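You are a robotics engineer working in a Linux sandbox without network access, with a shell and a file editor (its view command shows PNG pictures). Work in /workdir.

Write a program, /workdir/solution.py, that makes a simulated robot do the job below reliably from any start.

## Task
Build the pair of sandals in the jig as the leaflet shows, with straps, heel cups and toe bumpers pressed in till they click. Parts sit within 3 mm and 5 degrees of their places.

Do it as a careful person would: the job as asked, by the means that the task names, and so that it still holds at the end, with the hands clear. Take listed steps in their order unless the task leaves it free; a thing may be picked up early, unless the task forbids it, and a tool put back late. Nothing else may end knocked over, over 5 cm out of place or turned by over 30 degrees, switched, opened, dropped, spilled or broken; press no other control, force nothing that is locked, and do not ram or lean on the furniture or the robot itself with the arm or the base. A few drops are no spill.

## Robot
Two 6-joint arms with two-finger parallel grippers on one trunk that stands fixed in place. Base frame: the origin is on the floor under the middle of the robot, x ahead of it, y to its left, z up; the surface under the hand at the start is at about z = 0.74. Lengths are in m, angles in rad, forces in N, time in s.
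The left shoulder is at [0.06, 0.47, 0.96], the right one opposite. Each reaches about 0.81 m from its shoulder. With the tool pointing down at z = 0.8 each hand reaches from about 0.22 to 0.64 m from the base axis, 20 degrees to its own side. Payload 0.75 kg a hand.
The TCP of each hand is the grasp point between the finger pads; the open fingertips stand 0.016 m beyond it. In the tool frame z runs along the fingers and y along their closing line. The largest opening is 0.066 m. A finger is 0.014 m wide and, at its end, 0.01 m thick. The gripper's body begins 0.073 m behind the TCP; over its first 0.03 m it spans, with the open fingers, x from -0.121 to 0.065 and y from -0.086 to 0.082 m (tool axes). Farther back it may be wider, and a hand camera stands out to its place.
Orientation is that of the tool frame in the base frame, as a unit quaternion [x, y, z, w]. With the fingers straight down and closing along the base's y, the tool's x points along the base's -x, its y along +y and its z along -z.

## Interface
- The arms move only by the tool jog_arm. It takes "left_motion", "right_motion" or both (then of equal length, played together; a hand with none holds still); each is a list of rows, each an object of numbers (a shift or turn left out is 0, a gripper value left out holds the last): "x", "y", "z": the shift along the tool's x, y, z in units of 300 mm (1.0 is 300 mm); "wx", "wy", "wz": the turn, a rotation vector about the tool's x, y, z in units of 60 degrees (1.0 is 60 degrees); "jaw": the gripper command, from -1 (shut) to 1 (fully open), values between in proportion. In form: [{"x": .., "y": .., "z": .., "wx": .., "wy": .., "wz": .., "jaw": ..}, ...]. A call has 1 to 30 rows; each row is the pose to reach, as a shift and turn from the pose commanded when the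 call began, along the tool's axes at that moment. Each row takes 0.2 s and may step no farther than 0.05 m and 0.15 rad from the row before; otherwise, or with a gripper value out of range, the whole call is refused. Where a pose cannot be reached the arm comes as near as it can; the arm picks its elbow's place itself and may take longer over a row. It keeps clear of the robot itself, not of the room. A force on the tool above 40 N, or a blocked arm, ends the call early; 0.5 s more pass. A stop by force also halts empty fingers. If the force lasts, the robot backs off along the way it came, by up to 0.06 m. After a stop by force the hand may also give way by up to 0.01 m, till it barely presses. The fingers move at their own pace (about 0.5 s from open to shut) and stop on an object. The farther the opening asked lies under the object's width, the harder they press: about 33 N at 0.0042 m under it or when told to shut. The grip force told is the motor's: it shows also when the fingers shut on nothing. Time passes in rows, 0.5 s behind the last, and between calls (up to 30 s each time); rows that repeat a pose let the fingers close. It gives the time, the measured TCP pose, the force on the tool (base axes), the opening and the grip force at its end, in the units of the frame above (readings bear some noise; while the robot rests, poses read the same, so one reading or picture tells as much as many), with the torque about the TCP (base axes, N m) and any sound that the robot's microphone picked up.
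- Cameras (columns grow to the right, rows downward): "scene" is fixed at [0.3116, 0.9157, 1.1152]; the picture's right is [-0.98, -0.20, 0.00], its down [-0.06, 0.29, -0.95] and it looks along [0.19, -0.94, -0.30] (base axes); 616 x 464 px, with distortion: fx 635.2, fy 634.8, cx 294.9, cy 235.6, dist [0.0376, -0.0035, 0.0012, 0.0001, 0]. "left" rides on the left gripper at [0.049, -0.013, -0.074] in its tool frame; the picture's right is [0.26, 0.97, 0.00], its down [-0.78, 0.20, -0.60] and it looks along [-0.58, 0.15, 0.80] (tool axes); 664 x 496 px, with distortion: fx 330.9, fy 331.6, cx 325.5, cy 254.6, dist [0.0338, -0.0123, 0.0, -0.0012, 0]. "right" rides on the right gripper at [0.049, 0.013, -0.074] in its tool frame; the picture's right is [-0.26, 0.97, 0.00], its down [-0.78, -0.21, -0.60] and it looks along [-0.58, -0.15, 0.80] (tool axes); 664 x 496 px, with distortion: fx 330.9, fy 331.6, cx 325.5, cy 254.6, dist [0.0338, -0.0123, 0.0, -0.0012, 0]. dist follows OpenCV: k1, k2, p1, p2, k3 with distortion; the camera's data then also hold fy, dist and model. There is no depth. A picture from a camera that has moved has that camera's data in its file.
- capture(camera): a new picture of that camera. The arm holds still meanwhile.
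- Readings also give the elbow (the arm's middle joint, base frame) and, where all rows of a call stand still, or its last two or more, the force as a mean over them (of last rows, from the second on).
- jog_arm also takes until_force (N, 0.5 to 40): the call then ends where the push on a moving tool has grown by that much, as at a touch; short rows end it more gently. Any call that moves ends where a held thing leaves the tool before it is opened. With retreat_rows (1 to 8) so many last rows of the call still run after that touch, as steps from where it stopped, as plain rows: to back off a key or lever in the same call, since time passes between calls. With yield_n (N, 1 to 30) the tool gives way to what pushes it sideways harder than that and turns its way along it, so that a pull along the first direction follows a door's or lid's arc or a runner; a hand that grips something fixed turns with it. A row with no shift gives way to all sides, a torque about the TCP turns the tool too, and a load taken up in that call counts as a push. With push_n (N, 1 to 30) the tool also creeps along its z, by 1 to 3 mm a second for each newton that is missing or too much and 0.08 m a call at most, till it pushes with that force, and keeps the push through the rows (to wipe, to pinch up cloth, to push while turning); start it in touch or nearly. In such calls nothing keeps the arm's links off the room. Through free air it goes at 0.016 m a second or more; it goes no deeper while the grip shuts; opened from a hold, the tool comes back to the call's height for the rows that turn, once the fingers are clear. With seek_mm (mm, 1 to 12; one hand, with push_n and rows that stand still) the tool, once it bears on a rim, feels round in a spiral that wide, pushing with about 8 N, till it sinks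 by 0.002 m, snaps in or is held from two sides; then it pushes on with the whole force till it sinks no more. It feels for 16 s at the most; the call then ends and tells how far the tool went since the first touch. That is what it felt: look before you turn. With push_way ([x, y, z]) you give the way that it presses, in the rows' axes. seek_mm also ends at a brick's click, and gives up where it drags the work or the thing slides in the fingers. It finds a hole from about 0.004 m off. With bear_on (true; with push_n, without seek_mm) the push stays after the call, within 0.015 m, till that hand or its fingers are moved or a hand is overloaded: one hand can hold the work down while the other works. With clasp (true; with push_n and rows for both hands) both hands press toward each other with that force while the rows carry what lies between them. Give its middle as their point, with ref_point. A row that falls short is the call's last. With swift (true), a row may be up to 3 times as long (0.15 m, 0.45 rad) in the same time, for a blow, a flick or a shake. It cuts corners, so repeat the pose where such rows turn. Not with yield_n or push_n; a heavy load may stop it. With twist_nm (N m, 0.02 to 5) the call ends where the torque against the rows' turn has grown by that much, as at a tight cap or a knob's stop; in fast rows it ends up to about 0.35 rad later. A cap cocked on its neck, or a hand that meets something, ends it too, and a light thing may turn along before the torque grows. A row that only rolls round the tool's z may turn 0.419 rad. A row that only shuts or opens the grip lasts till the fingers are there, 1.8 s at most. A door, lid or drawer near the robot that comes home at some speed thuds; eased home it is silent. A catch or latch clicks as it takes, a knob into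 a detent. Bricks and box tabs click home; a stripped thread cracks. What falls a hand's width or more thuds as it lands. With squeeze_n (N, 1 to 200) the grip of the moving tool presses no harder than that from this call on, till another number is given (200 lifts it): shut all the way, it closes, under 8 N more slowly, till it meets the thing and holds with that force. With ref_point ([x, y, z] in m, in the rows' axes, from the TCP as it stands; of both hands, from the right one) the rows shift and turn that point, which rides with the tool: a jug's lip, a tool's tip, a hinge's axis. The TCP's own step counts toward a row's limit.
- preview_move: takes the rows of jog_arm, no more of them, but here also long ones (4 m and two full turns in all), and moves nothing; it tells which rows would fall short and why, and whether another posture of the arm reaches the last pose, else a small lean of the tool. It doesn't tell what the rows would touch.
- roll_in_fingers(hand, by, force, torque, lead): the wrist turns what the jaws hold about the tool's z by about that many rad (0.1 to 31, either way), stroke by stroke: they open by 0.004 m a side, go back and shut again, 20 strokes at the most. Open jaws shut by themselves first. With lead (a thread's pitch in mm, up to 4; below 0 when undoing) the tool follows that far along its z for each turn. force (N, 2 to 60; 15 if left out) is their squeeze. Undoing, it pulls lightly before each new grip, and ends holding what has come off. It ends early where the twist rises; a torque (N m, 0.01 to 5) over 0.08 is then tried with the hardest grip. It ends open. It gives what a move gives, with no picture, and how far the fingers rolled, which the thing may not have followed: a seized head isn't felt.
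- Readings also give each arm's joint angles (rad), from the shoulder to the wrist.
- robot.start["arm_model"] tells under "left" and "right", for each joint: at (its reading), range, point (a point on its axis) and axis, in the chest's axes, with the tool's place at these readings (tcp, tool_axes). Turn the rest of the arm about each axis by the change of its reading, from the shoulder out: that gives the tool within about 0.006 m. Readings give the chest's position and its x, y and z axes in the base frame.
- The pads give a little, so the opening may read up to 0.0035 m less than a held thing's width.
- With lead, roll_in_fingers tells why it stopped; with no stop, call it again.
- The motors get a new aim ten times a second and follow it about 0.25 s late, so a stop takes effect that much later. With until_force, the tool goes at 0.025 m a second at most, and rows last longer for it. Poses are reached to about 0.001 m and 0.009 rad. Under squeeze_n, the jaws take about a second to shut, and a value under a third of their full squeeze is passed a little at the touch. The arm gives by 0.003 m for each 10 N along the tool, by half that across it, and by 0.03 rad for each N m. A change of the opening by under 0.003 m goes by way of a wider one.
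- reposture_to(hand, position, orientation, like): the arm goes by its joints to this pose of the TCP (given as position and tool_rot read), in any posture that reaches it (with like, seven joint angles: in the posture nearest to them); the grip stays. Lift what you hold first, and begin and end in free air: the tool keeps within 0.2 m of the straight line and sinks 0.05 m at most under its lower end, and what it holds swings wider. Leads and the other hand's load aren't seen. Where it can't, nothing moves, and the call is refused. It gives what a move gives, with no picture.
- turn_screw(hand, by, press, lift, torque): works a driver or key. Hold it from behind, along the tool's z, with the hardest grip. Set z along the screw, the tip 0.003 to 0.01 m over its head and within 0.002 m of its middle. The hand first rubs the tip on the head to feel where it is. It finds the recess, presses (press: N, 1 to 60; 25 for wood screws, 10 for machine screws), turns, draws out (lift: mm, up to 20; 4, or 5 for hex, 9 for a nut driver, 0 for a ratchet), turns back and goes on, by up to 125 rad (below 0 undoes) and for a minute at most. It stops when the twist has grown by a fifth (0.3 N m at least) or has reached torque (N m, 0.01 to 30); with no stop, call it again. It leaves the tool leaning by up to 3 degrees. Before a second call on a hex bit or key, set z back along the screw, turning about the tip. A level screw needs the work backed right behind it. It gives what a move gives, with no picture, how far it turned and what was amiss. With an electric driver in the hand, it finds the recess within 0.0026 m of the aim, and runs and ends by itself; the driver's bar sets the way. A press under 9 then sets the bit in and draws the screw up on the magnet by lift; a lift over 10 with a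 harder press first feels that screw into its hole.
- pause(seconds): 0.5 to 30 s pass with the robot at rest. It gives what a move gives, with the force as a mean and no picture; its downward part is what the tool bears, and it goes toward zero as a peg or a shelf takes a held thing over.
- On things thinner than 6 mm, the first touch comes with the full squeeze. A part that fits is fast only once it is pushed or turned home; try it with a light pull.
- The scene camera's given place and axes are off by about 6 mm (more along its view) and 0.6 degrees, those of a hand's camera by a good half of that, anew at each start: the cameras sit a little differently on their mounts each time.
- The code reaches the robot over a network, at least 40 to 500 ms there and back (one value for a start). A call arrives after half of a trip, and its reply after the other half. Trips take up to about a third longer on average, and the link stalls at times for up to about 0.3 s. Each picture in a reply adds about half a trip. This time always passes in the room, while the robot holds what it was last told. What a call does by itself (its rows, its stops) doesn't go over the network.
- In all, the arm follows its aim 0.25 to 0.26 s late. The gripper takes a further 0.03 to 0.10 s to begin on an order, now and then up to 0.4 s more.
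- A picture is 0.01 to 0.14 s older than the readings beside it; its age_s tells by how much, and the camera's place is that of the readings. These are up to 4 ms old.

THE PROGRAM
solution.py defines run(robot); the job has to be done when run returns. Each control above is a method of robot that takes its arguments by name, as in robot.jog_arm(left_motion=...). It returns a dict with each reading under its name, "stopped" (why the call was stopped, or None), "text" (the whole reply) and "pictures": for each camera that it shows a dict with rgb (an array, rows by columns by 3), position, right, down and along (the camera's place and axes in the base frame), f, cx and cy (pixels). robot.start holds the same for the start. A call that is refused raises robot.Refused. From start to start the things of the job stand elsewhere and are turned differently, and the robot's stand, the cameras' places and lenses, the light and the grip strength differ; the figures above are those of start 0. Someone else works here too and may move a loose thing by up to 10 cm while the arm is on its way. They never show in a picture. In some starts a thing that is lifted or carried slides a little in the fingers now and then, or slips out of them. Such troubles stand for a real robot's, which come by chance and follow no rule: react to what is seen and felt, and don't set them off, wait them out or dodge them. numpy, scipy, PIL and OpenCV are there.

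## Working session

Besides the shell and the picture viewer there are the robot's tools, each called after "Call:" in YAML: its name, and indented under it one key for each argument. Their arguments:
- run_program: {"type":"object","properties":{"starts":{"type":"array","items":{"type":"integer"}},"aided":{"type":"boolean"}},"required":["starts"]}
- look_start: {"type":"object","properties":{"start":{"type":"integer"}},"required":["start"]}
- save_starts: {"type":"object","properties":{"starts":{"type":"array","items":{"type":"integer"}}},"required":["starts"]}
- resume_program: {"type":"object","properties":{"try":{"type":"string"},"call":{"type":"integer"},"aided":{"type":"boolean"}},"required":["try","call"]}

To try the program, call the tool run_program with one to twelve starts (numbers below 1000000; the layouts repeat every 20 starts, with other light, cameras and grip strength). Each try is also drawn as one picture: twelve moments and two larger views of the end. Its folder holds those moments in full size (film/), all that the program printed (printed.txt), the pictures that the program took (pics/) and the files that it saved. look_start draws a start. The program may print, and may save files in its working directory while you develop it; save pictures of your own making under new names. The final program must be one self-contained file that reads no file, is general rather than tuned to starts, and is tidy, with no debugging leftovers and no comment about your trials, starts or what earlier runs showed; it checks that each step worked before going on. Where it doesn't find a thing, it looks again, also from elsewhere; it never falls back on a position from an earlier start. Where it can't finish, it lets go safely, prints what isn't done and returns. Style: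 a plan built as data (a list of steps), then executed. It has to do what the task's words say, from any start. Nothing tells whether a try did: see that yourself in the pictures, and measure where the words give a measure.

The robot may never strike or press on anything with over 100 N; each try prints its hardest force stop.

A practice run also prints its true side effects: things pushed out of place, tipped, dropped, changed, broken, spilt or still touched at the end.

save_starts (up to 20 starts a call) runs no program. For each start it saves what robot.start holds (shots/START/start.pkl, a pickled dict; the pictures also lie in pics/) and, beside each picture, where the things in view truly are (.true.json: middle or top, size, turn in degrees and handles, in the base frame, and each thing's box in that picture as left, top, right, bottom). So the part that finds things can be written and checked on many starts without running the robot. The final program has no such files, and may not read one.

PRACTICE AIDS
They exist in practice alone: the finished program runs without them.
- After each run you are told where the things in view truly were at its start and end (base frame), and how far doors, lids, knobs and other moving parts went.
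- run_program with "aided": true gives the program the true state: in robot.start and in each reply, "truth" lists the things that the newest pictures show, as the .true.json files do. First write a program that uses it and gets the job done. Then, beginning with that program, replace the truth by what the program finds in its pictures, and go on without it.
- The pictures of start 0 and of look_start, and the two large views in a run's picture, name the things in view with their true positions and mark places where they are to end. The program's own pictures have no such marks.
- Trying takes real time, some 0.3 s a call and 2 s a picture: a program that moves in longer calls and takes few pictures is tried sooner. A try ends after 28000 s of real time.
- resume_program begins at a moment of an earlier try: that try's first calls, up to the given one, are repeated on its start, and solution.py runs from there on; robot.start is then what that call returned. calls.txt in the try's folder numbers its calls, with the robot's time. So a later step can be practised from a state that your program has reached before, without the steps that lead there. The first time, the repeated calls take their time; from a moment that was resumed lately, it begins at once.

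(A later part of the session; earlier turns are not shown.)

```bash
cd /workdir && cat src/e_arm.py && cat src/f_world.py
```

```text
# ---------------------------------------------------------------- the arms

DOWN = np.diag([-1.0, 1, -1])
JOINT_AXES = np.eye(3)[[2, 1, 1, 2, 1, 2]]
LINKS = np.array([[0, 0, 0], [0.06, 0, 0.3], [0, 0, 0.3], [0, 0, 0], [0, 0, 0.1997], [0, 0, 0]])
RANGES = np.array([[-3.04, -1.8, 0.5, -3.04, 0.02, -3.04], [3.04, 1.219, 3.09, 3.04, 2.19, 3.04]])
REACH = 0.599
OPEN = 0.066
MOUNTS = {"left": pose([0.049, -0.0125, -0.074], rot(np.array([-31.19, -24.01, 72.36]) * DEG)),
          "right": pose([0.049, 0.0125, -0.074], rot(np.array([-25.68, -33.41, 100.85]) * DEG))}
STIFFNESS = np.array([70.0, 250, 230, 100, 100, 14])

# The trim takes readings to true poses: joint offsets, bending under weight, shifts of base and tool, and a
# remainder that wanders as the arm moves.
TRIM_DOUBT = np.r_[[0.035] * 3, [0.05] * 3, [0.02] * 4, [0.005] * 3, [0.001] * 3, [0.005] * 3, [0.0006] * 3, [0.002] * 3]
WANDER = slice(19, 25)

# The lag takes commands to readings: a bias and a friction band for each joint, sag under weight, and a shift of
# the controller's aim.
LAG = np.r_[[0] * 6, 0.0053, 0.026, 0.03, 0.0026, 0.003, 0.006, 0.045, 0.022, 0.03, 0.06, [0] * 3]
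LAG_DOUBT = np.r_[[0.002] * 6, 0.001, 0.004, 0.005, 0.0007, 0.001, 0.0015, 0.006, 0.01, 0.03, 0.03, [0.001] * 3]
STICK_SLIP = np.array([1.5, 2.4, 4.0, 2.5, 3.5, 3.5]) * 0.001
BIAS, AIM = slice(0, 6), slice(16, 19)


Pace = namedtuple("Pace", "last growth most")
BRISK, GENTLE = Pace(0.003, 0.8, 0.032), Pace(0.0015, 0.4, 0.016)
SLOW, RISING = Pace(0.0015, 0.3, 0.005), Pace(0.004, 0.5, 0.006)


class Trouble(Exception):
    """A move or a look did not work out."""


def attitude(yaw, tilt):
    """Tool axes with the fingers leaning forward by tilt, then turned about the vertical."""
    return rz(yaw) @ ry(-tilt) @ DOWN


def length_of(delta):
    return max(norm(delta[:3]), 0.3 * norm(delta[3:]), 1e-9)


def paced(poses, pace):
    """Rows along a chain of poses. They shorten toward its end, so that the arm does not swing past it."""
    poses = poses[::-1]
    deltas = [difference(b, a) for a, b in zip(poses, poses[1:])]
    marks = np.r_[0, np.cumsum([length_of(delta) for delta in deltas])]
    rows, left = [], 0.0
    while left < marks[-1]:
        leg = np.searchsorted(marks, left, "right") - 1
        rows.append(nudged(poses[leg], deltas[leg] * (left - marks[leg]) / length_of(deltas[leg])))
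        left += min(pace.most, pace.last + pace.growth * left)
    return rows[::-1]


class Hand:
    """One arm: its readings, its kinematics, and moves to true poses that allow for sag and friction."""

    def __init__(self, robot, name):
        self.robot, self.name = robot, name
        self.side = 1 if name == "left" else -1
        self.signs = np.where(JOINT_AXES[:, 2] > 0, -self.side, 1)
        self.shoulder = np.array([0.06, 0.47 * self.side, 0.96])
        self.mount, self.trim, self.slot = MOUNTS[name], np.zeros(len(TRIM_DOUBT)), None
        self.gains, self.looked_from, self.load = None, None, None
        self.sounds = []
        self.read(robot.start)
        self.command, self.opening, self.squeeze = self.forward(self.angles)[0], OPEN, 200
        self.lag, self.lag_covariance = LAG.copy(), np.diag(LAG_DOUBT ** 2)
        self.ways, self.run = np.ones(6), np.zeros(6)

    def read(self, reply):
        self.angles = np.delete(reply[self.name + "_joint angles"], 2)
        self.gap = reply[self.name + "_finger_gap"]
        self.sounds += [sound for sound in str(reply.get("heard")).replace(",", " ").split() if sound in ("snap", "pop")]

    def forward(self, angles):
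        """The tool's pose and its Jacobian."""
        place, axes, points, ways = self.shoulder, np.eye(3), [], []
        for axis, link, angle in zip(JOINT_AXES * self.signs[:, None], LINKS, angles):
            points.append(place)
            ways.append(axes @ axis)
            axes = axes @ rot(axis * angle)
            place = place + axes @ link
        return pose(place, axes), np.hstack([np.cross(ways, place - np.array(points)), ways]).T

    def wrist(self, tool):
        return tool[:3, 3] - tool[:3, 2] * LINKS[4, 2] - self.shoulder

    def solve(self, tool):
        wrist = self.wrist(tool)
        upper, lower, crank = norm(LINKS[1]), LINKS[2, 2], np.arctan2(LINKS[1, 0], LINKS[1, 2])
        bend = np.arccos(np.clip((min(norm(wrist), REACH) ** 2 - upper ** 2 - lower ** 2) / (2 * upper * lower), -1, 1))
        waist = np.arctan2(wrist[1], wrist[0])
        lean = np.arctan2(norm(wrist[:2]), wrist[2]) - np.arctan2(lower * np.sin(bend), upper + lower * np.cos(bend))
        rest = (rz(waist) @ ry(lean + bend)).T @ tool[:3, :3]
        return self.signs * [waist, lean - crank, bend + crank, np.arctan2(rest[1, 2], rest[0, 2]),
                             np.arccos(np.clip(rest[2, 2], -1, 1)), np.arctan2(rest[2, 1], -rest[2, 0])]

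    def true_pose(self, angles):
        """Where the tool truly is at these readings, and how that changes with the trim."""
        weight = -self.forward(angles)[1][2, 1:5]
        tool, jacobian = self.forward(angles + self.trim[:6] + np.r_[0, weight * self.trim[6:10], 0])
        slopes = np.hstack([jacobian, jacobian[:, 1:5] * weight, np.eye(6)[:, :3], turned(tool[:3, :3]), np.eye(6)])
        return nudged(tool, slopes[:, 10:] @ self.trim[10:]), slopes

    @property
    def tool(self):
        return self.true_pose(self.angles)[0]

    @property
    def camera(self):
        return self.tool @ self.mount

    def reading_for(self, target, rounds=4):
        """The pose that the arm reads when the tool is truly at the target."""
        reading = target
        for _ in range(rounds):
            angles = self.solve(reading)
            reading = nudged(self.forward(angles)[0], difference(target, self.true_pose(angles)[0]))
        return reading

    def strain(self, target, reserve=0.0):
        """How far (rad) a true pose lies beyond the arm's easy range, with a reserve for the shoulder."""
        reading = self.reading_for(target, 2)
        angles, margins = self.solve(reading), np.array([0.1, reserve, 0.16, 0.15, 0.15, 0.15])
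        beyond = np.maximum(RANGES[0] + margins - angles, angles + margins - RANGES[1])
        return max(0, beyond.max()) + 10 * max(0, norm(self.wrist(reading)) - REACH)

    def lag_slopes(self, angles, friction=1.0):
        weight = -self.forward(angles)[1][2, 1:5]
        drag = friction * self.ways * np.r_[1, np.maximum(weight[:2], 0.2), 1, 1, 1]
        return np.hstack([np.eye(6), -np.diag(drag), np.eye(6)[:, 1:5] * weight])

    def command_for(self, angles, push=0.0, friction=1.0):
        """The command that draws the joints to these readings, there to bear down with push (N)."""
        lag = self.lag_slopes(angles, friction) @ self.lag[:AIM.start]
        aim = angles - lag - push * self.forward(angles)[1][2] / STIFFNESS
        command = shifted(self.forward(np.clip(aim, *RANGES))[0], -self.lag[AIM])
        return self.forward(np.clip(self.solve(command), *RANGES))[0]

    def doubt_lag(self, bias, aim):
        self.lag_covariance[BIAS, BIAS] += bias ** 2 * np.eye(6)
        self.lag_covariance[AIM, AIM] += aim ** 2 * np.eye(3)

    def learn_lag(self):
        """Learns from the joints that ran freely at the end of a move."""
        aim, ran = self.solve(shifted(self.command, self.lag[AIM])), self.run > 0.0025
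        slopes = np.hstack([self.lag_slopes(self.angles), np.linalg.pinv(self.forward(aim)[1])[:, :3]])[ran]
        miss = (self.angles - aim)[ran] - slopes[:, :AIM.start] @ self.lag[:AIM.start]
        noise = np.diag(STICK_SLIP[ran] ** 2)
        surprise = miss @ np.linalg.solve(slopes @ self.lag_covariance @ slopes.T + noise, miss) > 18
        self.doubt_lag(0.001 * surprise, 0.004 * surprise)
        gain = self.lag_covariance @ slopes.T @ np.linalg.inv(slopes @ self.lag_covariance @ slopes.T + noise)
        self.lag += gain @ miss
        self.lag_covariance -= gain @ slopes @ self.lag_covariance
        self.doubt_lag(0, 0.001 * surprise)

    def send(self, rows, openings=()):
        """Plays commanded poses as rows, the first of them with openings of their own. Tells whether all ran."""
        openings = [*openings, *[self.opening] * len(rows)]
        for first in range(0, len(rows), 30):
            motion = []
            for row, opening in zip(rows[first:first + 30], openings[first:]):
                step = inverse(self.command) @ row
                values = np.r_[step[:3, 3] / 0.3, rotvec(step[:3, :3]) / (60 * DEG), 2 * opening / OPEN - 1]
                motion.append(dict(zip(("x", "y", "z", "wx", "wy", "wz", "jaw"), map(float, values))))
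            reply = self.robot.jog_arm(**{self.name + "_motion": motion}, squeeze_n=self.squeeze)
            self.read(reply)
            self.command = rows[first + len(motion) - 1]
            if reply["stopped"] or "out of reach" in reply["text"]:
                self.command = self.forward(self.angles)[0]
                self.doubt_lag(0.002, 0.002)
                return False
        return True

    def commands_along(self, track, push=0.0):
        """The commands that take the joints through a list of readings, taking up the slack where one turns back."""
        commands, before = [], self.angles
        for angles in track:
            turning = (angles - before) * self.ways < -0.0005
            self.ways = np.where(turning, -self.ways, self.ways)
            if turning.any():
                commands.append(self.command_for(before))
            onward = np.maximum((angles - before) * self.ways, 0)
            self.run, before = np.where(turning, 0, self.run) + onward, before + onward * self.ways
            commands.append(self.command_for(angles, push * (angles is track[-1])))
        self.doubt_lag(0.0002 + 0.002 * abs(track[-1] - self.angles).max(), 0.0002)
        return commands

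    def follow(self, track, pace, push=None):
        """Takes the joints through a list of readings. With a push (N), the tool may end in touch."""
        done = self.send(paced([self.command, *self.commands_along(track, push or 0.0)], pace))
        if done and push is None:
            self.learn_lag()
        else:
            self.run = np.zeros(6)
        return done

    def release(self, opening, rise):
        """Eases off, opens the fingers and rises, all in one go, so that the hand neither jumps nor lingers."""
        eased = self.command_for(self.angles, friction=0.0)
        easing = paced([self.command, eased], SLOW) + [eased]
        away = self.commands_along(self.track_to(self.reading_for(shifted(self.tool, UP * rise))))
        before, self.opening = self.opening, min(opening, OPEN)
        self.send(easing + [eased] * 2 + paced([eased, *away], RISING), [before] * len(easing))
        self.run = np.zeros(6)

    def track_to(self, reading):
        """Readings along the straight way to a pose."""
        delta = difference(self.forward(self.angles)[0], reading)
        count = int(length_of(delta) / 0.015) + 1
        return [self.solve(nudged(reading, delta * left / count)) for left in range(count)[::-1]]

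    def move(self, target, pace=BRISK, push=None):
        return self.follow(self.track_to(self.reading_for(target)), pace, push)

    def approach(self, target, pace=GENTLE, back=0.004):
        """Goes to a true pose so that each joint ends running the way it will run when the tool goes on down."""
        reading = self.reading_for(target)
        goal = self.solve(reading)
        descent = goal - self.solve(shifted(reading, UP * back))
        before = goal - np.where(descent < 0, -1, 1) * np.clip(abs(descent), back, 3 * back)
        return self.follow(self.track_to(self.forward(before)[0]) + [goal], pace)

    def set_fingers(self, opening):
        self.opening = min(opening, OPEN)
        self.send([self.command] * 3)

    def start_from(self, target):
        """Goes to a pose by the joints, so that the commanded pose is known exactly."""
        self.read(self.robot.reposture_to(hand=self.name, position=target[:3, 3].tolist(),
                                          orientation=Rotation.from_matrix(target[:3, :3]).as_quat().tolist()))
        self.command = target


# ---------------------------------------------------------------- what is known of the bench

Fit = namedtuple("Fit", "view information pull quality count")
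BENCH = (0.24, 0.66, -0.62, 0.52)


def spread(shift, turn):
    """A covariance from standard deviations in mm and degrees."""
    return np.diag(np.r_[np.array(shift) * MM, np.array(turn) * DEG] ** 2)


def lever(arm):
    """Takes a nudge about one point to the same nudge about a point that lies at arm from it."""
    out = np.eye(6)
    out[:3, 3:] = -np.cross(np.eye(3), arm)
    return out


NOTHING = np.zeros((6, 6))
FIT_ERROR = spread([0.12, 0.12, 0.25], [0.12, 0.12, 0.08])
FOUND = spread([8, 8, 0.05], [0.02, 0.02, 8])
LOOSE = spread([1, 1, 0], [0, 0, 1])
HELD = spread([0.15, 0.05, 0.15], [0.15, 0.4, 0.15])
SLID = spread([3.5, 0.4, 3.5], [1.5, 8, 1.5])
SEATED = spread([0.3, 0.3, 0.1], [0.1, 0.1, 0.4])
GOOD = 0.45


def coarse_search(picture, contour, view, covariance, random):
    """The likeliest placing of a contour among those that the covariance allows, by the colours alone."""
    contour = Contour(*(column[::len(contour.pixel) // 110 + 1] for column in contour))
    arms = contour.point @ view[:3, :3].T
    weight = np.linalg.inv(covariance)
    mean, scatter = np.zeros(6), covariance * 1.7
    for _ in range(7):
        deltas = np.vstack([mean, random.multivariate_normal(mean, scatter, 240, method="eigh")])
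        turns = Rotation.from_rotvec(deltas[:, 3:]).as_matrix()
        pixels = picture.project(arms @ turns.transpose(0, 2, 1) + (view[:3, 3] + deltas[:, :3])[:, None])
        width = np.sqrt(np.mean(np.sum((pixels - pixels[0]) * contour.across, 2) ** 2))
        blur = next(b for b in (2, 4, 8, 14) if width < 3 * b or b == 14)
        scores = picture.agreement(contour, pixels, blur) / len(arms) - 0.002 * np.sum(deltas @ weight * deltas, 1)
        best = deltas[np.argsort(-scores)[:20]]
        mean, scatter = best[:10].mean(0), np.cov(best.T) * 1.2 + scatter * 0.1
        if width < 2.5:
            break
    return nudged(view, mean)


def edge_slopes(picture, contour, view):
    """How far each contour point moves along its normal (px) for a nudge of the view."""
    arms = contour.point @ view[:3, :3].T
    along = np.einsum("ni,nij->nj", contour.across, picture.slopes(arms + view[:3, 3]))
    return np.c_[along, np.cross(arms, along)]


def fit_edges(picture, outline, expected, covariance, view):
    """Draws a view onto the picture's edges. outline(view) gives the contour."""
    weight = np.linalg.inv(covariance)
    for reach in (7, 4, 3):
        contour = outline(view)
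        if len(contour.pixel) < 10:
            return None
        offsets, clarity = picture.find_edges(contour, reach)
        slopes, start, step = edge_slopes(picture, contour, view), difference(view, expected), np.zeros(6)
        for scale in (reach / 2, reach / 3, reach / 4):
            misses = offsets - slopes @ step
            weights = clarity / (contour.doubt ** 2 + 0.3) / (1 + (misses / np.hypot(scale, contour.doubt / 2)) ** 2) ** 2
            information = slopes.T @ (slopes * weights[:, None]) / 3
            pull = slopes.T @ (weights * offsets) / 3 + information @ start
            step = np.linalg.solve(information + weight, pull) - start
        view = nudged(expected, start + step)
    hits = np.minimum(2 * clarity, 1) * np.exp(-0.5 * (offsets - slopes @ step) ** 2 / (0.6 + contour.doubt ** 2))
    return Fit(view, information, pull, float(hits.mean()), float(hits.sum()))


def calibrate_mount(hand, pictures):
    """Places the hand's camera by the edges of the open fingers."""
    covariance = spread([3, 3, 4], [0.25] * 3)
    views = []
    for picture in pictures:
        def outline(view):
            points, ways = [], []
            for side in (1, -1):
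                front, back, outer, inner = finger_points(hand.gap, side)[:4]
                for a, b, shares in ((outer, front, (0.5, 0.97, 14)), (front, back, (0.25, 0.75, 5)), (back, inner, (0.04, 0.6, 14))):
                    points.append(a + np.linspace(*shares)[:, None] * (b - a))
                    ways.append(np.tile((a - b) * side * 0.01, (shares[2], 1)))
            points = np.vstack(points)
            pixels = picture.project(apply(view, points))
            across = unit(picture.project(apply(view, points + np.vstack(ways))) - pixels)[:, ::-1] * [1, -1]
            count = len(points)
            return Contour(points, pixels, across, np.full(count, "black", object), np.zeros(count, bool), np.full(count, 0.3))

        expected = inverse(MOUNTS[hand.name])
        picture.unmask()
        start = coarse_search(picture, outline(expected), expected, covariance, np.random.default_rng(0))
        fit = fit_edges(picture, outline, expected, covariance, start)
        views.append((fit.quality, difference(fit.view, expected)))
    best = max(quality for quality, _ in views)
    if best > 0.6:
        hand.mount = inverse(nudged(expected, np.mean([delta for quality, delta in views if quality > 0.9 * best], 0)))
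    return best > 0.6


class World:
    """A Kalman filter over the arms' trims and the poses of all things, fed by the hands' pictures."""

    def __init__(self, robot):
        self.robot = robot
        self.hands = {1: Hand(robot, "left"), -1: Hand(robot, "right")}
        self.jig, self.rack = Body("jig", 0, jig_prisms()), Body("rack", 0, rack_prisms())
        self.parts = {(kind, side): Body(kind, side, part_prisms(kind, side)) for kind in COLOURS for side in (1, -1)}
        self.bodies = [self.jig, self.rack, *self.parts.values()]
        size = 0
        for thing in (*self.hands.values(), *self.bodies):
            length = len(TRIM_DOUBT) if isinstance(thing, Hand) else 6
            thing.slot, size = slice(size, size + length), size + length
        self.covariance = np.zeros((size, size))
        for hand in self.hands.values():
            self.covariance[hand.slot, hand.slot] = np.diag(TRIM_DOUBT ** 2)
        self.random = np.random.default_rng(0)

    def place(self, thing):
        """The pose of a body or of a hand's tool in the base frame."""
        if thing is None:
            return np.eye(4)
        return thing.tool if isinstance(thing, Hand) else self.place(thing.parent) @ thing.pose

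    def put(self, body, parent, relative, covariance):
        body.parent, body.pose = parent, relative
        self.covariance[body.slot], self.covariance[:, body.slot] = 0, 0
        self.loosen(body, covariance)

    def hand_over(self, body, parent, covariance):
        self.put(body, parent, inverse(self.place(parent)) @ self.place(body), covariance)

    def loosen(self, body, covariance):
        self.covariance[body.slot, body.slot] += covariance

    def known(self):
        return [body for body in self.bodies if body.pose is not None]

    def slopes(self, hand, body):
        """How the body's pose in the camera's frame changes with the state."""
        out = np.zeros((6, len(self.covariance)))
        origin, thing = self.place(body)[:3, 3], body
        while isinstance(thing, Body):
            out[:, thing.slot] = lever(origin - self.place(thing)[:3, 3]) @ turned(self.place(thing.parent)[:3, :3])
            thing = thing.parent
        for arm, sign in ((thing, 1), (hand, -1)):
            if arm is not None:
                tool, slopes = arm.true_pose(arm.angles)
                out[:, arm.slot] += sign * lever(origin - tool[:3, 3]) @ slopes
        return turned(hand.camera[:3, :3].T) @ out

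    def update(self, slopes, information, pull):
        shared = self.covariance @ slopes.T
        gain = shared @ np.linalg.inv(np.eye(len(pull)) + information @ slopes @ shared)
        change = gain @ pull
        self.covariance -= gain @ information @ shared.T
        self.covariance = (self.covariance + self.covariance.T) / 2
        for hand in self.hands.values():
            hand.trim += change[hand.slot]
        for body in self.known():
            body.pose = nudged(body.pose, change[body.slot])

    def fit(self, picture, hand, body, extra):
        """Fits a body, allowing for an extra covariance of its pose. None where too little of it is in view."""
        back = inverse(hand.camera)
        views = {other: back @ self.place(other) for other in self.known()}
        expected, slopes = views[body], self.slopes(hand, body)

        def outline(view):
            moved = view @ inverse(expected)
            along = [body] + [other for other in views if body.parent is None or other.parent is body]
            return picture.contour(body, list(views), {**views, **{other: moved @ views[other] for other in along}})

        contour = outline(expected)
        if len(contour.pixel) < 14:
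            return None
        usual = slopes @ self.covariance @ slopes.T + FIT_ERROR
        wide = usual + slopes[:, body.slot] @ extra @ slopes[:, body.slot].T
        moves = edge_slopes(picture, contour, expected)
        starts = []
        if np.percentile(np.sum(moves @ usual * moves, 1), 90) < 5 ** 2:
            starts.append(expected)
        if np.percentile(np.sum(moves @ wide * moves, 1), 90) > 2.5 ** 2:
            starts.append(coarse_search(picture, contour, expected, wide, self.random))
        fits = [fit for fit in (fit_edges(picture, outline, expected, wide, start) for start in starts) if fit]
        return max(fits, key=lambda fit: fit.quality, default=None)

    def accept(self, hand, body, fit, extra):
        """Feeds a fit to the filter; the extra covariance is spent if the body has evidently moved."""
        damping = np.linalg.inv(np.eye(6) + fit.information @ FIT_ERROR)
        information, pull, slopes = damping @ fit.information, damping @ fit.pull, self.slopes(hand, body)

        def evidence(covariance):
            spreading = np.eye(6) + information @ covariance
            return pull @ covariance @ np.linalg.solve(spreading, pull) - np.linalg.slogdet(spreading)[1]

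        usual = slopes @ self.covariance @ slopes.T
        if evidence(usual + slopes[:, body.slot] @ extra @ slopes[:, body.slot].T) > evidence(usual) + 8:
            self.loosen(body, extra)
        self.update(slopes, information, pull)

    def track(self, picture, hand, body, extra=NOTHING):
        fit = self.fit(picture, hand, body, extra)
        body.quality = fit.quality if fit else None
        if fit and fit.quality > GOOD and fit.count > 12:
            self.accept(hand, body, fit, extra)
            picture.seen.add(body)
        return body in picture.seen

    def snap(self, hand):
        shot = self.robot.capture(camera=hand.name)["pictures"][hand.name]
        if hand.gains is None:
            hand.gains = white_balance(shot["rgb"])
        picture = Picture(shot, hand.gains)
        picture.mask_fingers(hand.mount, hand.gap)
        moved = 1 if hand.looked_from is None else norm(difference(hand.tool, hand.looked_from) * [1, 1, 1, 0.2, 0.2, 0.2])
        kept, hand.looked_from = 0.75 * np.exp(-moved / 0.1), hand.tool
        rows = np.arange(len(self.covariance))[hand.slot][WANDER]
        hand.trim[WANDER] *= kept
        self.covariance[rows] *= kept
        self.covariance[:, rows] *= kept
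        self.covariance[rows, rows] += (1 - kept ** 2) * TRIM_DOUBT[WANDER] ** 2
        return picture

    def look(self, hand, subject=None, extra=FOUND, distance=0.2):
        """Takes a picture and fits the things near the tool; the subject may be off by an extra covariance."""
        picture = self.snap(hand)
        tip = hand.tool[:3, 3]
        for body in self.known():
            place = self.place(body)
            near = norm(np.clip(apply(inverse(place), tip), *body.box) - apply(inverse(place), tip)) < distance
            if body.parent is None and body.side:
                self.loosen(body, LOOSE)
            if near and body is not subject and not isinstance(body.parent, Hand):
                self.track(picture, hand, body)
        if subject is not None and subject.pose is not None:
            self.track(picture, hand, subject, extra)
        if hand.load is not None:
            self.loosen(hand.load, HELD)
            self.track(picture, hand, hand.load, SLID)
        return picture

    def occupied(self, points, but=()):
        """Which points lie inside a known thing."""
        out = np.zeros(points.shape[:-1], bool)
        for body in self.known():
            if body not in but:
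                out |= body.holds(apply(inverse(self.place(body)), points))
        return out

    def candidates(self, picture, hand, body, area, turns):
        """Poses on the bench at which the body's top view matches the colours best."""
        cell, prism = np.clip(body.radius / 30, 2 * MM, 4 * MM), body.prisms[0]
        xs, ys = np.meshgrid(np.arange(*area[:2], cell), np.arange(*area[2:], cell))
        points = np.dstack([xs, ys, np.full(xs.shape, TABLE + 0.8 * prism.high * MM)])
        free = ~self.occupied(points, [other for other in self.known() if other not in picture.seen])
        points = apply(inverse(hand.camera), points)
        pixels = picture.project(points)
        like = np.float32(sample(picture.likeness(prism.colour) * picture.clear, pixels) * (points[..., 2] > 0.03) * free)
        offsets = np.arange(-int(body.radius / cell) - 5, int(body.radius / cell) + 6) * cell
        spots = np.dstack([*np.meshgrid(offsets, offsets), np.full((len(offsets),) * 2, prism.high * MM / 2)])
        found = []
        for turn in turns:
            inside = np.float32(prism.depth(spots @ rz(turn) / MM) > 0)
            ring = cv2.dilate(inside, np.ones((7, 7))) - inside
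            scores = cv2.filter2D(like, -1, inside / inside.sum() - 0.8 * ring / ring.sum(), borderType=cv2.BORDER_CONSTANT)
            for _ in range(2):
                at = np.unravel_index(np.argmax(scores), scores.shape)
                found.append((scores[at], xs[at], ys[at], turn))
                scores[np.hypot(xs - xs[at], ys - ys[at]) < 0.03] = 0
        chosen = []
        for score, x, y, turn in sorted(found, reverse=True):
            new = all(np.hypot(x - c[0, 3], y - c[1, 3]) > 0.015 or np.cos(turn - yaw_of(c)) < 0 for c in chosen)
            if new and score > max(0.1, 0.6 * max(found)[0]):
                chosen.append(pose([x, y, TABLE], rz(turn)))
        return chosen[:4]

    def search(self, picture, hand, body, area):
        """Seeks a thing anywhere in an area (x from, x to, y from, y to) of the picture."""
        half, step = {"jig": (30, 10), "heel cushion": (0, 1), "shank": (90, 15), "ball cushion": (90, 20)}.get(body.kind, (180, 12))
        twin, doubt = self.parts.get((body.kind, -body.side)), FOUND * (25 if body is self.jig else 1)
        trials = []
        for guess in self.candidates(picture, hand, body, area, np.arange(-half, half + 1, step) * DEG):
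            if twin is None or twin.pose is None or norm(self.place(twin)[:3, 3] - guess[:3, 3]) > 0.025:
                self.put(body, None, guess, doubt)
                fit = self.fit(picture, hand, body, NOTHING)
                if fit and fit.quality > 0.7 and fit.count > (100 if body.radius > 0.05 else 20):
                    trials.append((fit.quality, fit, guess))
        if not trials:
            body.pose = None
            return False
        _, fit, guess = max(trials, key=lambda trial: trial[0])
        self.put(body, None, guess, doubt)
        self.accept(hand, body, fit, NOTHING)
        body.quality = fit.quality
        picture.seen.add(body)
        return True
```

```bash
cd /workdir && cat src/b_shapes.py src/c_models.py
```

```text
# ---------------------------------------------------------------- shapes (outlines in mm)

def resampled(points, step=0.25):
    """A closed outline with evenly spaced points, counter-clockwise."""
    points = np.asarray(points, float)
    ring = np.vstack([points, points[:1]])
    if np.sum(ring[:-1, 0] * ring[1:, 1] - ring[1:, 0] * ring[:-1, 1]) < 0:
        ring = ring[::-1]
    along = np.r_[0, np.cumsum(np.linalg.norm(np.diff(ring, axis=0), axis=1))]
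    at = np.linspace(0, along[-1], int(along[-1] / step), endpoint=False)
    return np.c_[np.interp(at, along, ring[:, 0]), np.interp(at, along, ring[:, 1])]


def curve(points, closed=False, count=300):
    points = np.asarray(points, float)
    if closed:
        points = np.vstack([points, points[:1]])
    along = np.r_[0, np.cumsum(np.linalg.norm(np.diff(points, axis=0), axis=1))]
    spline = CubicSpline(along, points, bc_type="periodic" if closed else "not-a-knot")
    return spline(np.linspace(0, along[-1], count, endpoint=not closed))


def oblong(x, y, length, width, radius):
    corners = []
    for quarter, (sx, sy) in enumerate(((1, 1), (-1, 1), (-1, -1), (1, -1))):
        angle = (quarter + np.linspace(0, 1, 13)) * np.pi / 2
        corners.append(np.c_[x + sx * (length / 2 - radius) + radius * np.cos(angle),
                             y + sy * (width / 2 - radius) + radius * np.sin(angle)])
    return np.vstack(corners)


def disc(x, y, diameter):
    return oblong(x, y, diameter, diameter, diameter / 2)


def band(line, width, rounded=False):
    """The outline of a strip along a line, with square or round ends."""
    tangent = unit(np.gradient(line, axis=0))
    side = tangent[:, ::-1] * [-1, 1]
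    angle = np.linspace(0, np.pi, 13)[1:-1, None]
    outline = []
    for sign, end in ((1, -1), (-1, 0)):
        outline.append((line + sign * side * width / 2)[::sign])
        if rounded:
            outline.append(line[end] + sign * width / 2 * (np.cos(angle) * side[end] + np.sin(angle) * tangent[end]))
    return np.vstack(outline)


def both_halves(half, axis):
    """A line from its first half, which ends on the mirror line."""
    half = np.asarray(half, float)
    return np.vstack([half, half[-2::-1] * np.where(np.arange(2) == axis, -1, 1)])


Edges = namedtuple("Edges", "point normal tangent colour rim doubt")


class Prism:
    """An outline with holes, extruded from low to high along the z of its axes, with bevelled rims."""
    CELL = 0.4

    def __init__(self, outline, low, high, colour, bevel=(0, 0), holes=(), hole_bevel=0.0, axes=np.eye(3),
                 doubt=0.3, hidden=()):
        self.low, self.high, self.colour, self.axes = low, high, colour, axes
        self.bevel, self.hole_bevel, self.doubt, self.hidden = bevel, hole_bevel, doubt, hidden
        self.loops = [resampled(outline)] + [resampled(hole)[::-1] for hole in holes]
        self.normals = [unit(np.roll(loop, -2, 0) - np.roll(loop, 2, 0))[:, ::-1] * [1, -1] for loop in self.loops]
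        self.box = np.array([[*self.loops[0].min(0), low], [*self.loops[0].max(0), high]])
        self.corner = self.box[0, :2] - 2
        filled = np.zeros(((self.box[1, :2] + 2 - self.corner) / self.CELL).astype(int)[::-1], np.uint8)
        cv2.fillPoly(filled, [np.int32((loop - self.corner) / self.CELL * 16) for loop in self.loops], 1, shift=4)
        self.depth_map = (cv2.distanceTransform(filled, cv2.DIST_L2, 5) - 1) * self.CELL

    def rims(self):
        """Points round the lower and the upper rim (metres, in the body's frame)."""
        loop = self.loops[0][::6]
        return np.array([np.c_[loop, np.full(len(loop), level)] for level in (self.low, self.high)]) @ self.axes.T * MM

    def depth(self, points):
        """How far points (mm, in the prism's axes) lie inside it; negative outside."""
        cell = np.rint((points[..., :2] - self.corner) / self.CELL).astype(int)
        rows, columns = self.depth_map.shape
        side = self.depth_map[np.clip(cell[..., 1], 0, rows - 1), np.clip(cell[..., 0], 0, columns - 1)]
        under, over = self.high - points[..., 2], points[..., 2] - self.low
        return np.minimum.reduce([side, under, over, (side + under - self.bevel[1]) * 0.7,
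                                  (side + over - self.bevel[0]) * 0.7])

    def hides(self, eye, points):
        """Which points the prism hides from the eye (metres, in the body's frame)."""
        eye, points = eye @ self.axes / MM, points @ self.axes / MM
        way = np.where(abs(eye - points) < 1e-9, 1e-9, eye - points)
        cuts = (self.box[:, None] - points) / way
        first, last = np.maximum(cuts.min(0).max(1), 0), np.minimum(cuts.max(0).min(1), 1)
        hit = np.flatnonzero(first < last)
        out = np.zeros(len(points), bool)
        if len(hit):
            at = first[hit, None] + (last - first)[hit, None] * np.linspace(0.01, 0.99, 28)
            out[hit] = self.depth(points[hit, None] + at[..., None] * way[hit, None]).max(1) > 0.45
        return out

    def edges(self, eye, spacing):
        """Points along the contours that the eye sees, about spacing (mm) apart."""
        eye = eye @ self.axes / MM
        found = []

        def add(point, normal, tangent, is_hole):
            count = len(point)
            found.append((point, normal, tangent, np.full(count, is_hole),
                          np.full(count, self.doubt * (0.4 if is_hole else 1))))

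        add(*np.zeros((3, 0, 3)), False)
        for number, (loop, normals) in enumerate(zip(self.loops, self.normals)):
            is_hole = number > 0
            stride = max(1, min(int(spacing / 0.25), len(loop) // 12))
            flat, wall = (np.c_[v[::stride], np.zeros(len(v[::stride]))] for v in (loop, normals))
            for name, level, sign, bevel in (("low", self.low, -1, self.bevel[0]), ("high", self.high, 1, self.bevel[1])):
                if name in self.hidden and not is_hole or is_hole and (eye[2] - level) * sign < 0:
                    continue
                bevel = self.hole_bevel if is_hole else bevel
                sight, cap = flat + UP * level - eye, UP * sign
                a, b = np.sum(wall * sight, 1)[:, None], (sight @ cap)[:, None]
                keep = (a * b < 0)[:, 0] | is_hole
                normal = wall if is_hole else unit(abs(b) * wall + abs(a) * cap)
                point = flat + UP * level - bevel * np.where((abs(a) > abs(b)) | is_hole, wall, cap)
                add(point[keep], normal[keep], np.cross(UP, wall)[keep], is_hole)
            if not is_hole:
                facing = np.sum(normals * (loop - eye[:2]), 1) > 0
                levels = np.arange(self.low + self.bevel[0] + spacing / 2, self.high - self.bevel[1] - 0.5, spacing)
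                for at in np.flatnonzero(facing != np.roll(facing, 1)):
                    normal = unit(np.r_[(loop[at] - eye[:2])[::-1] * [1, -1], 0])
                    ones = np.ones((len(levels), 1))
                    add(np.c_[ones * loop[at], levels], ones * normal * np.sign(normal[:2] @ normals[at]), ones * UP, False)
        point, normal, tangent, rim, doubt = (np.concatenate(column) for column in zip(*found))
        return Edges(point @ self.axes.T * MM, normal @ self.axes.T, tangent @ self.axes.T,
                     np.full(len(point), self.colour, object), rim, doubt * MM)


# ---------------------------------------------------------------- the things of the job (mm; left sandal, toe to +x)

SOLE = curve(@sole@, closed=True)
POCKETS = {"heel cushion": @heel@, "shank": @shank@, "ball cushion": @ball@}
INSERTS = {"heel cushion": (22, 22, 11), "shank": (48, 10, @shankr@), "ball cushion": (32, 22, @ballr@)}
SOCKETS = {"heel cup": @cuph@,
           "toe bumper": @bumh@,
           "instep strap": @insh@,
           "middle strap": @midh@,
           "toe strap": @toeh@}
WALLS = {"heel cup": (@cup@, @cupw@, @cuptop@),
         "toe bumper": (@bum@, @bumw@, @bumtop@)}
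ARCHES = {"instep strap": @ins@,
          "middle strap": @mid@,
          "toe strap": @toe@}
COLOURS = {"outsole": "white", "footbed": "cork", "shank": "black", "heel cushion": "blue", "ball cushion": "pink",
           "heel cup": "teal", "toe bumper": "purple", "instep strap": "red", "middle strap": "orange",
           "toe strap": "yellow"}
SOLE_HEIGHT, TREAD, PEG = 12.0, @tread@, @peg@
PLATE, NEST = @plate@, @nest@
RACK = @rack@
RACK_PLACES = dict(zip(SOCKETS, zip((@cupx@, @bumx@, 0, 0, 0), @slots@)))
ACROSS = np.array([[0.0, 0, 1], [1, 0, 0], [0, 1, 0]])


def pegs_of(kind):
    return np.array(SOCKETS[kind]) - np.mean(SOCKETS[kind], 0)


def pocket(kind):
    length, width, radius = INSERTS[kind]
    return oblong(*POCKETS[kind], length + @clear@, width + @clear@, radius + @clear@ / 2)


def sole_prisms(kind, side):
    flip = [1, side]
    pockets = [name for name in POCKETS if kind == "outsole" or name != "shank"]
    holes = [disc(x, y, @hole@) for places in SOCKETS.values() for x, y in places] + [pocket(name) for name in pockets]
    holes = [hole * flip for hole in holes]
    if kind == "footbed":
        return [Prism(SOLE * flip, 0, SOLE_HEIGHT, "cork", (@bedbev@, @bedbev@), holes, hidden=["low"])]
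    return [Prism(SOLE * flip, TREAD, SOLE_HEIGHT, "white", (0, @solebev@), holes, hidden=["low"]),
            Prism(SOLE * flip, 0, TREAD, "brown", hidden=["low", "high"], doubt=2)]


def part_prisms(kind, side):
    """A part's shape. Its origin is under its middle; that of a pegged part is where the pegs begin."""
    colour = COLOURS[kind]
    if kind in ("outsole", "footbed"):
        return sole_prisms(kind, side)
    if kind in INSERTS:
        height, bevel = (14, @shankbev@) if kind == "shank" else (20, @cushbev@)
        return [Prism(oblong(0, 0, *INSERTS[kind]), 0, height, colour, (bevel, bevel), doubt=0.2)]
    if kind in WALLS:
        half, width, height = WALLS[kind]
        body = Prism(band(curve(both_halves(half, 1)), width, True), 0, height, colour, (0, @cupbev@), doubt=0.2)
    else:
        arch = curve(both_halves(ARCHES[kind], 0))
        outline = band(arch, np.interp(arch[:, 1:], (0, arch[:, 1].max()), @strapw@))
        body = Prism(outline, -8, 8, colour, (@strapbev@, @strapbev@), axes=ACROSS, doubt=0.25)
    return [body] + [Prism(disc(x, y, @pegd@), -PEG, 0, "peg", (@pegbev@, 0), doubt=0.15, hidden=["high"])
                     for x, y in pegs_of(kind)]


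def jig_prisms():
    length, width, height = PLATE
    prisms = [Prism(oblong(0, 0, length, width, @plater@), 0, height, "green", (0, 0.5), doubt=0.5)]
    loop = resampled(SOLE)
    outward = unit(np.roll(loop, -8, 0) - np.roll(loop, 8, 0))[:, ::-1] * [1, -1]
    line = loop + outward * (@ribgap@ + @ribw@ / 2)
    heel_end, toe_end = @ribends@
    for chosen in (loop[:, 0] < heel_end, loop[:, 0] > toe_end):
        start = np.argmax(chosen & ~np.roll(chosen, 1))
        rib = band(np.roll(line, -start, 0)[:chosen.sum():4], @ribw@) + NEST
        prisms += [Prism(rib * [1, side], height, height + @ribh@, "grey", (0, @ribbev@)) for side in (1, -1)]
    return prisms


def rack_prisms():
    length, width, height = RACK
    holes = [disc(x + dx, side * y + dy, @hole@) for kind, (x, y) in RACK_PLACES.items()
             for side in (1, -1) for dx, dy in pegs_of(kind)]
    return [Prism(oblong(0, 0, width, length, @rackr@), 0, height, "green", (0, @rackbev@), holes, doubt=0.5)]


def rack_place(kind, side):
    x, y = RACK_PLACES[kind]
    return pose(np.array([x, side * y, RACK[2]]) * MM)


def seat(kind, side):
    """Where a part belongs: an outsole in the jig, the others in the frame of the sole that takes them."""
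    if kind == "outsole":
        place = (*NEST, PLATE[2])
    elif kind == "footbed":
        place = (0, 0, SOLE_HEIGHT)
    elif kind in POCKETS:
        place = (*POCKETS[kind], TREAD)
    else:
        place = (*np.mean(SOCKETS[kind], 0), SOLE_HEIGHT)
    return pose(np.array(place) * [MM, side * MM, MM])


class Body:
    """A rigid thing. Its pose is given in its parent: the base frame (None), another body or a hand's tool."""

    def __init__(self, kind, side, prisms):
        self.kind, self.side, self.prisms = kind, side, prisms
        self.parent, self.pose, self.slot, self.quality = None, None, None, None
        self.rims = [prism.rims() for prism in prisms]
        self.points = np.vstack([rims.reshape(-1, 3) for rims in self.rims])
        self.box = np.array([self.points.min(0), self.points.max(0)])
        self.middle, self.radius = self.box.mean(0), norm(self.box[1] - self.box[0]) / 2

    def __str__(self):
        return {1: "left ", -1: "right ", 0: ""}[self.side] + self.kind

    def edges(self, eye, spacing):
        return Edges(*(np.concatenate(column) for column in zip(*(p.edges(eye, spacing) for p in self.prisms))))

    def hides(self, eye, points):
        return np.any([prism.hides(eye, points) for prism in self.prisms], 0)

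    def holds(self, points):
        return np.any([prism.depth(points @ prism.axes / MM) > 0 for prism in self.prisms], 0)
```

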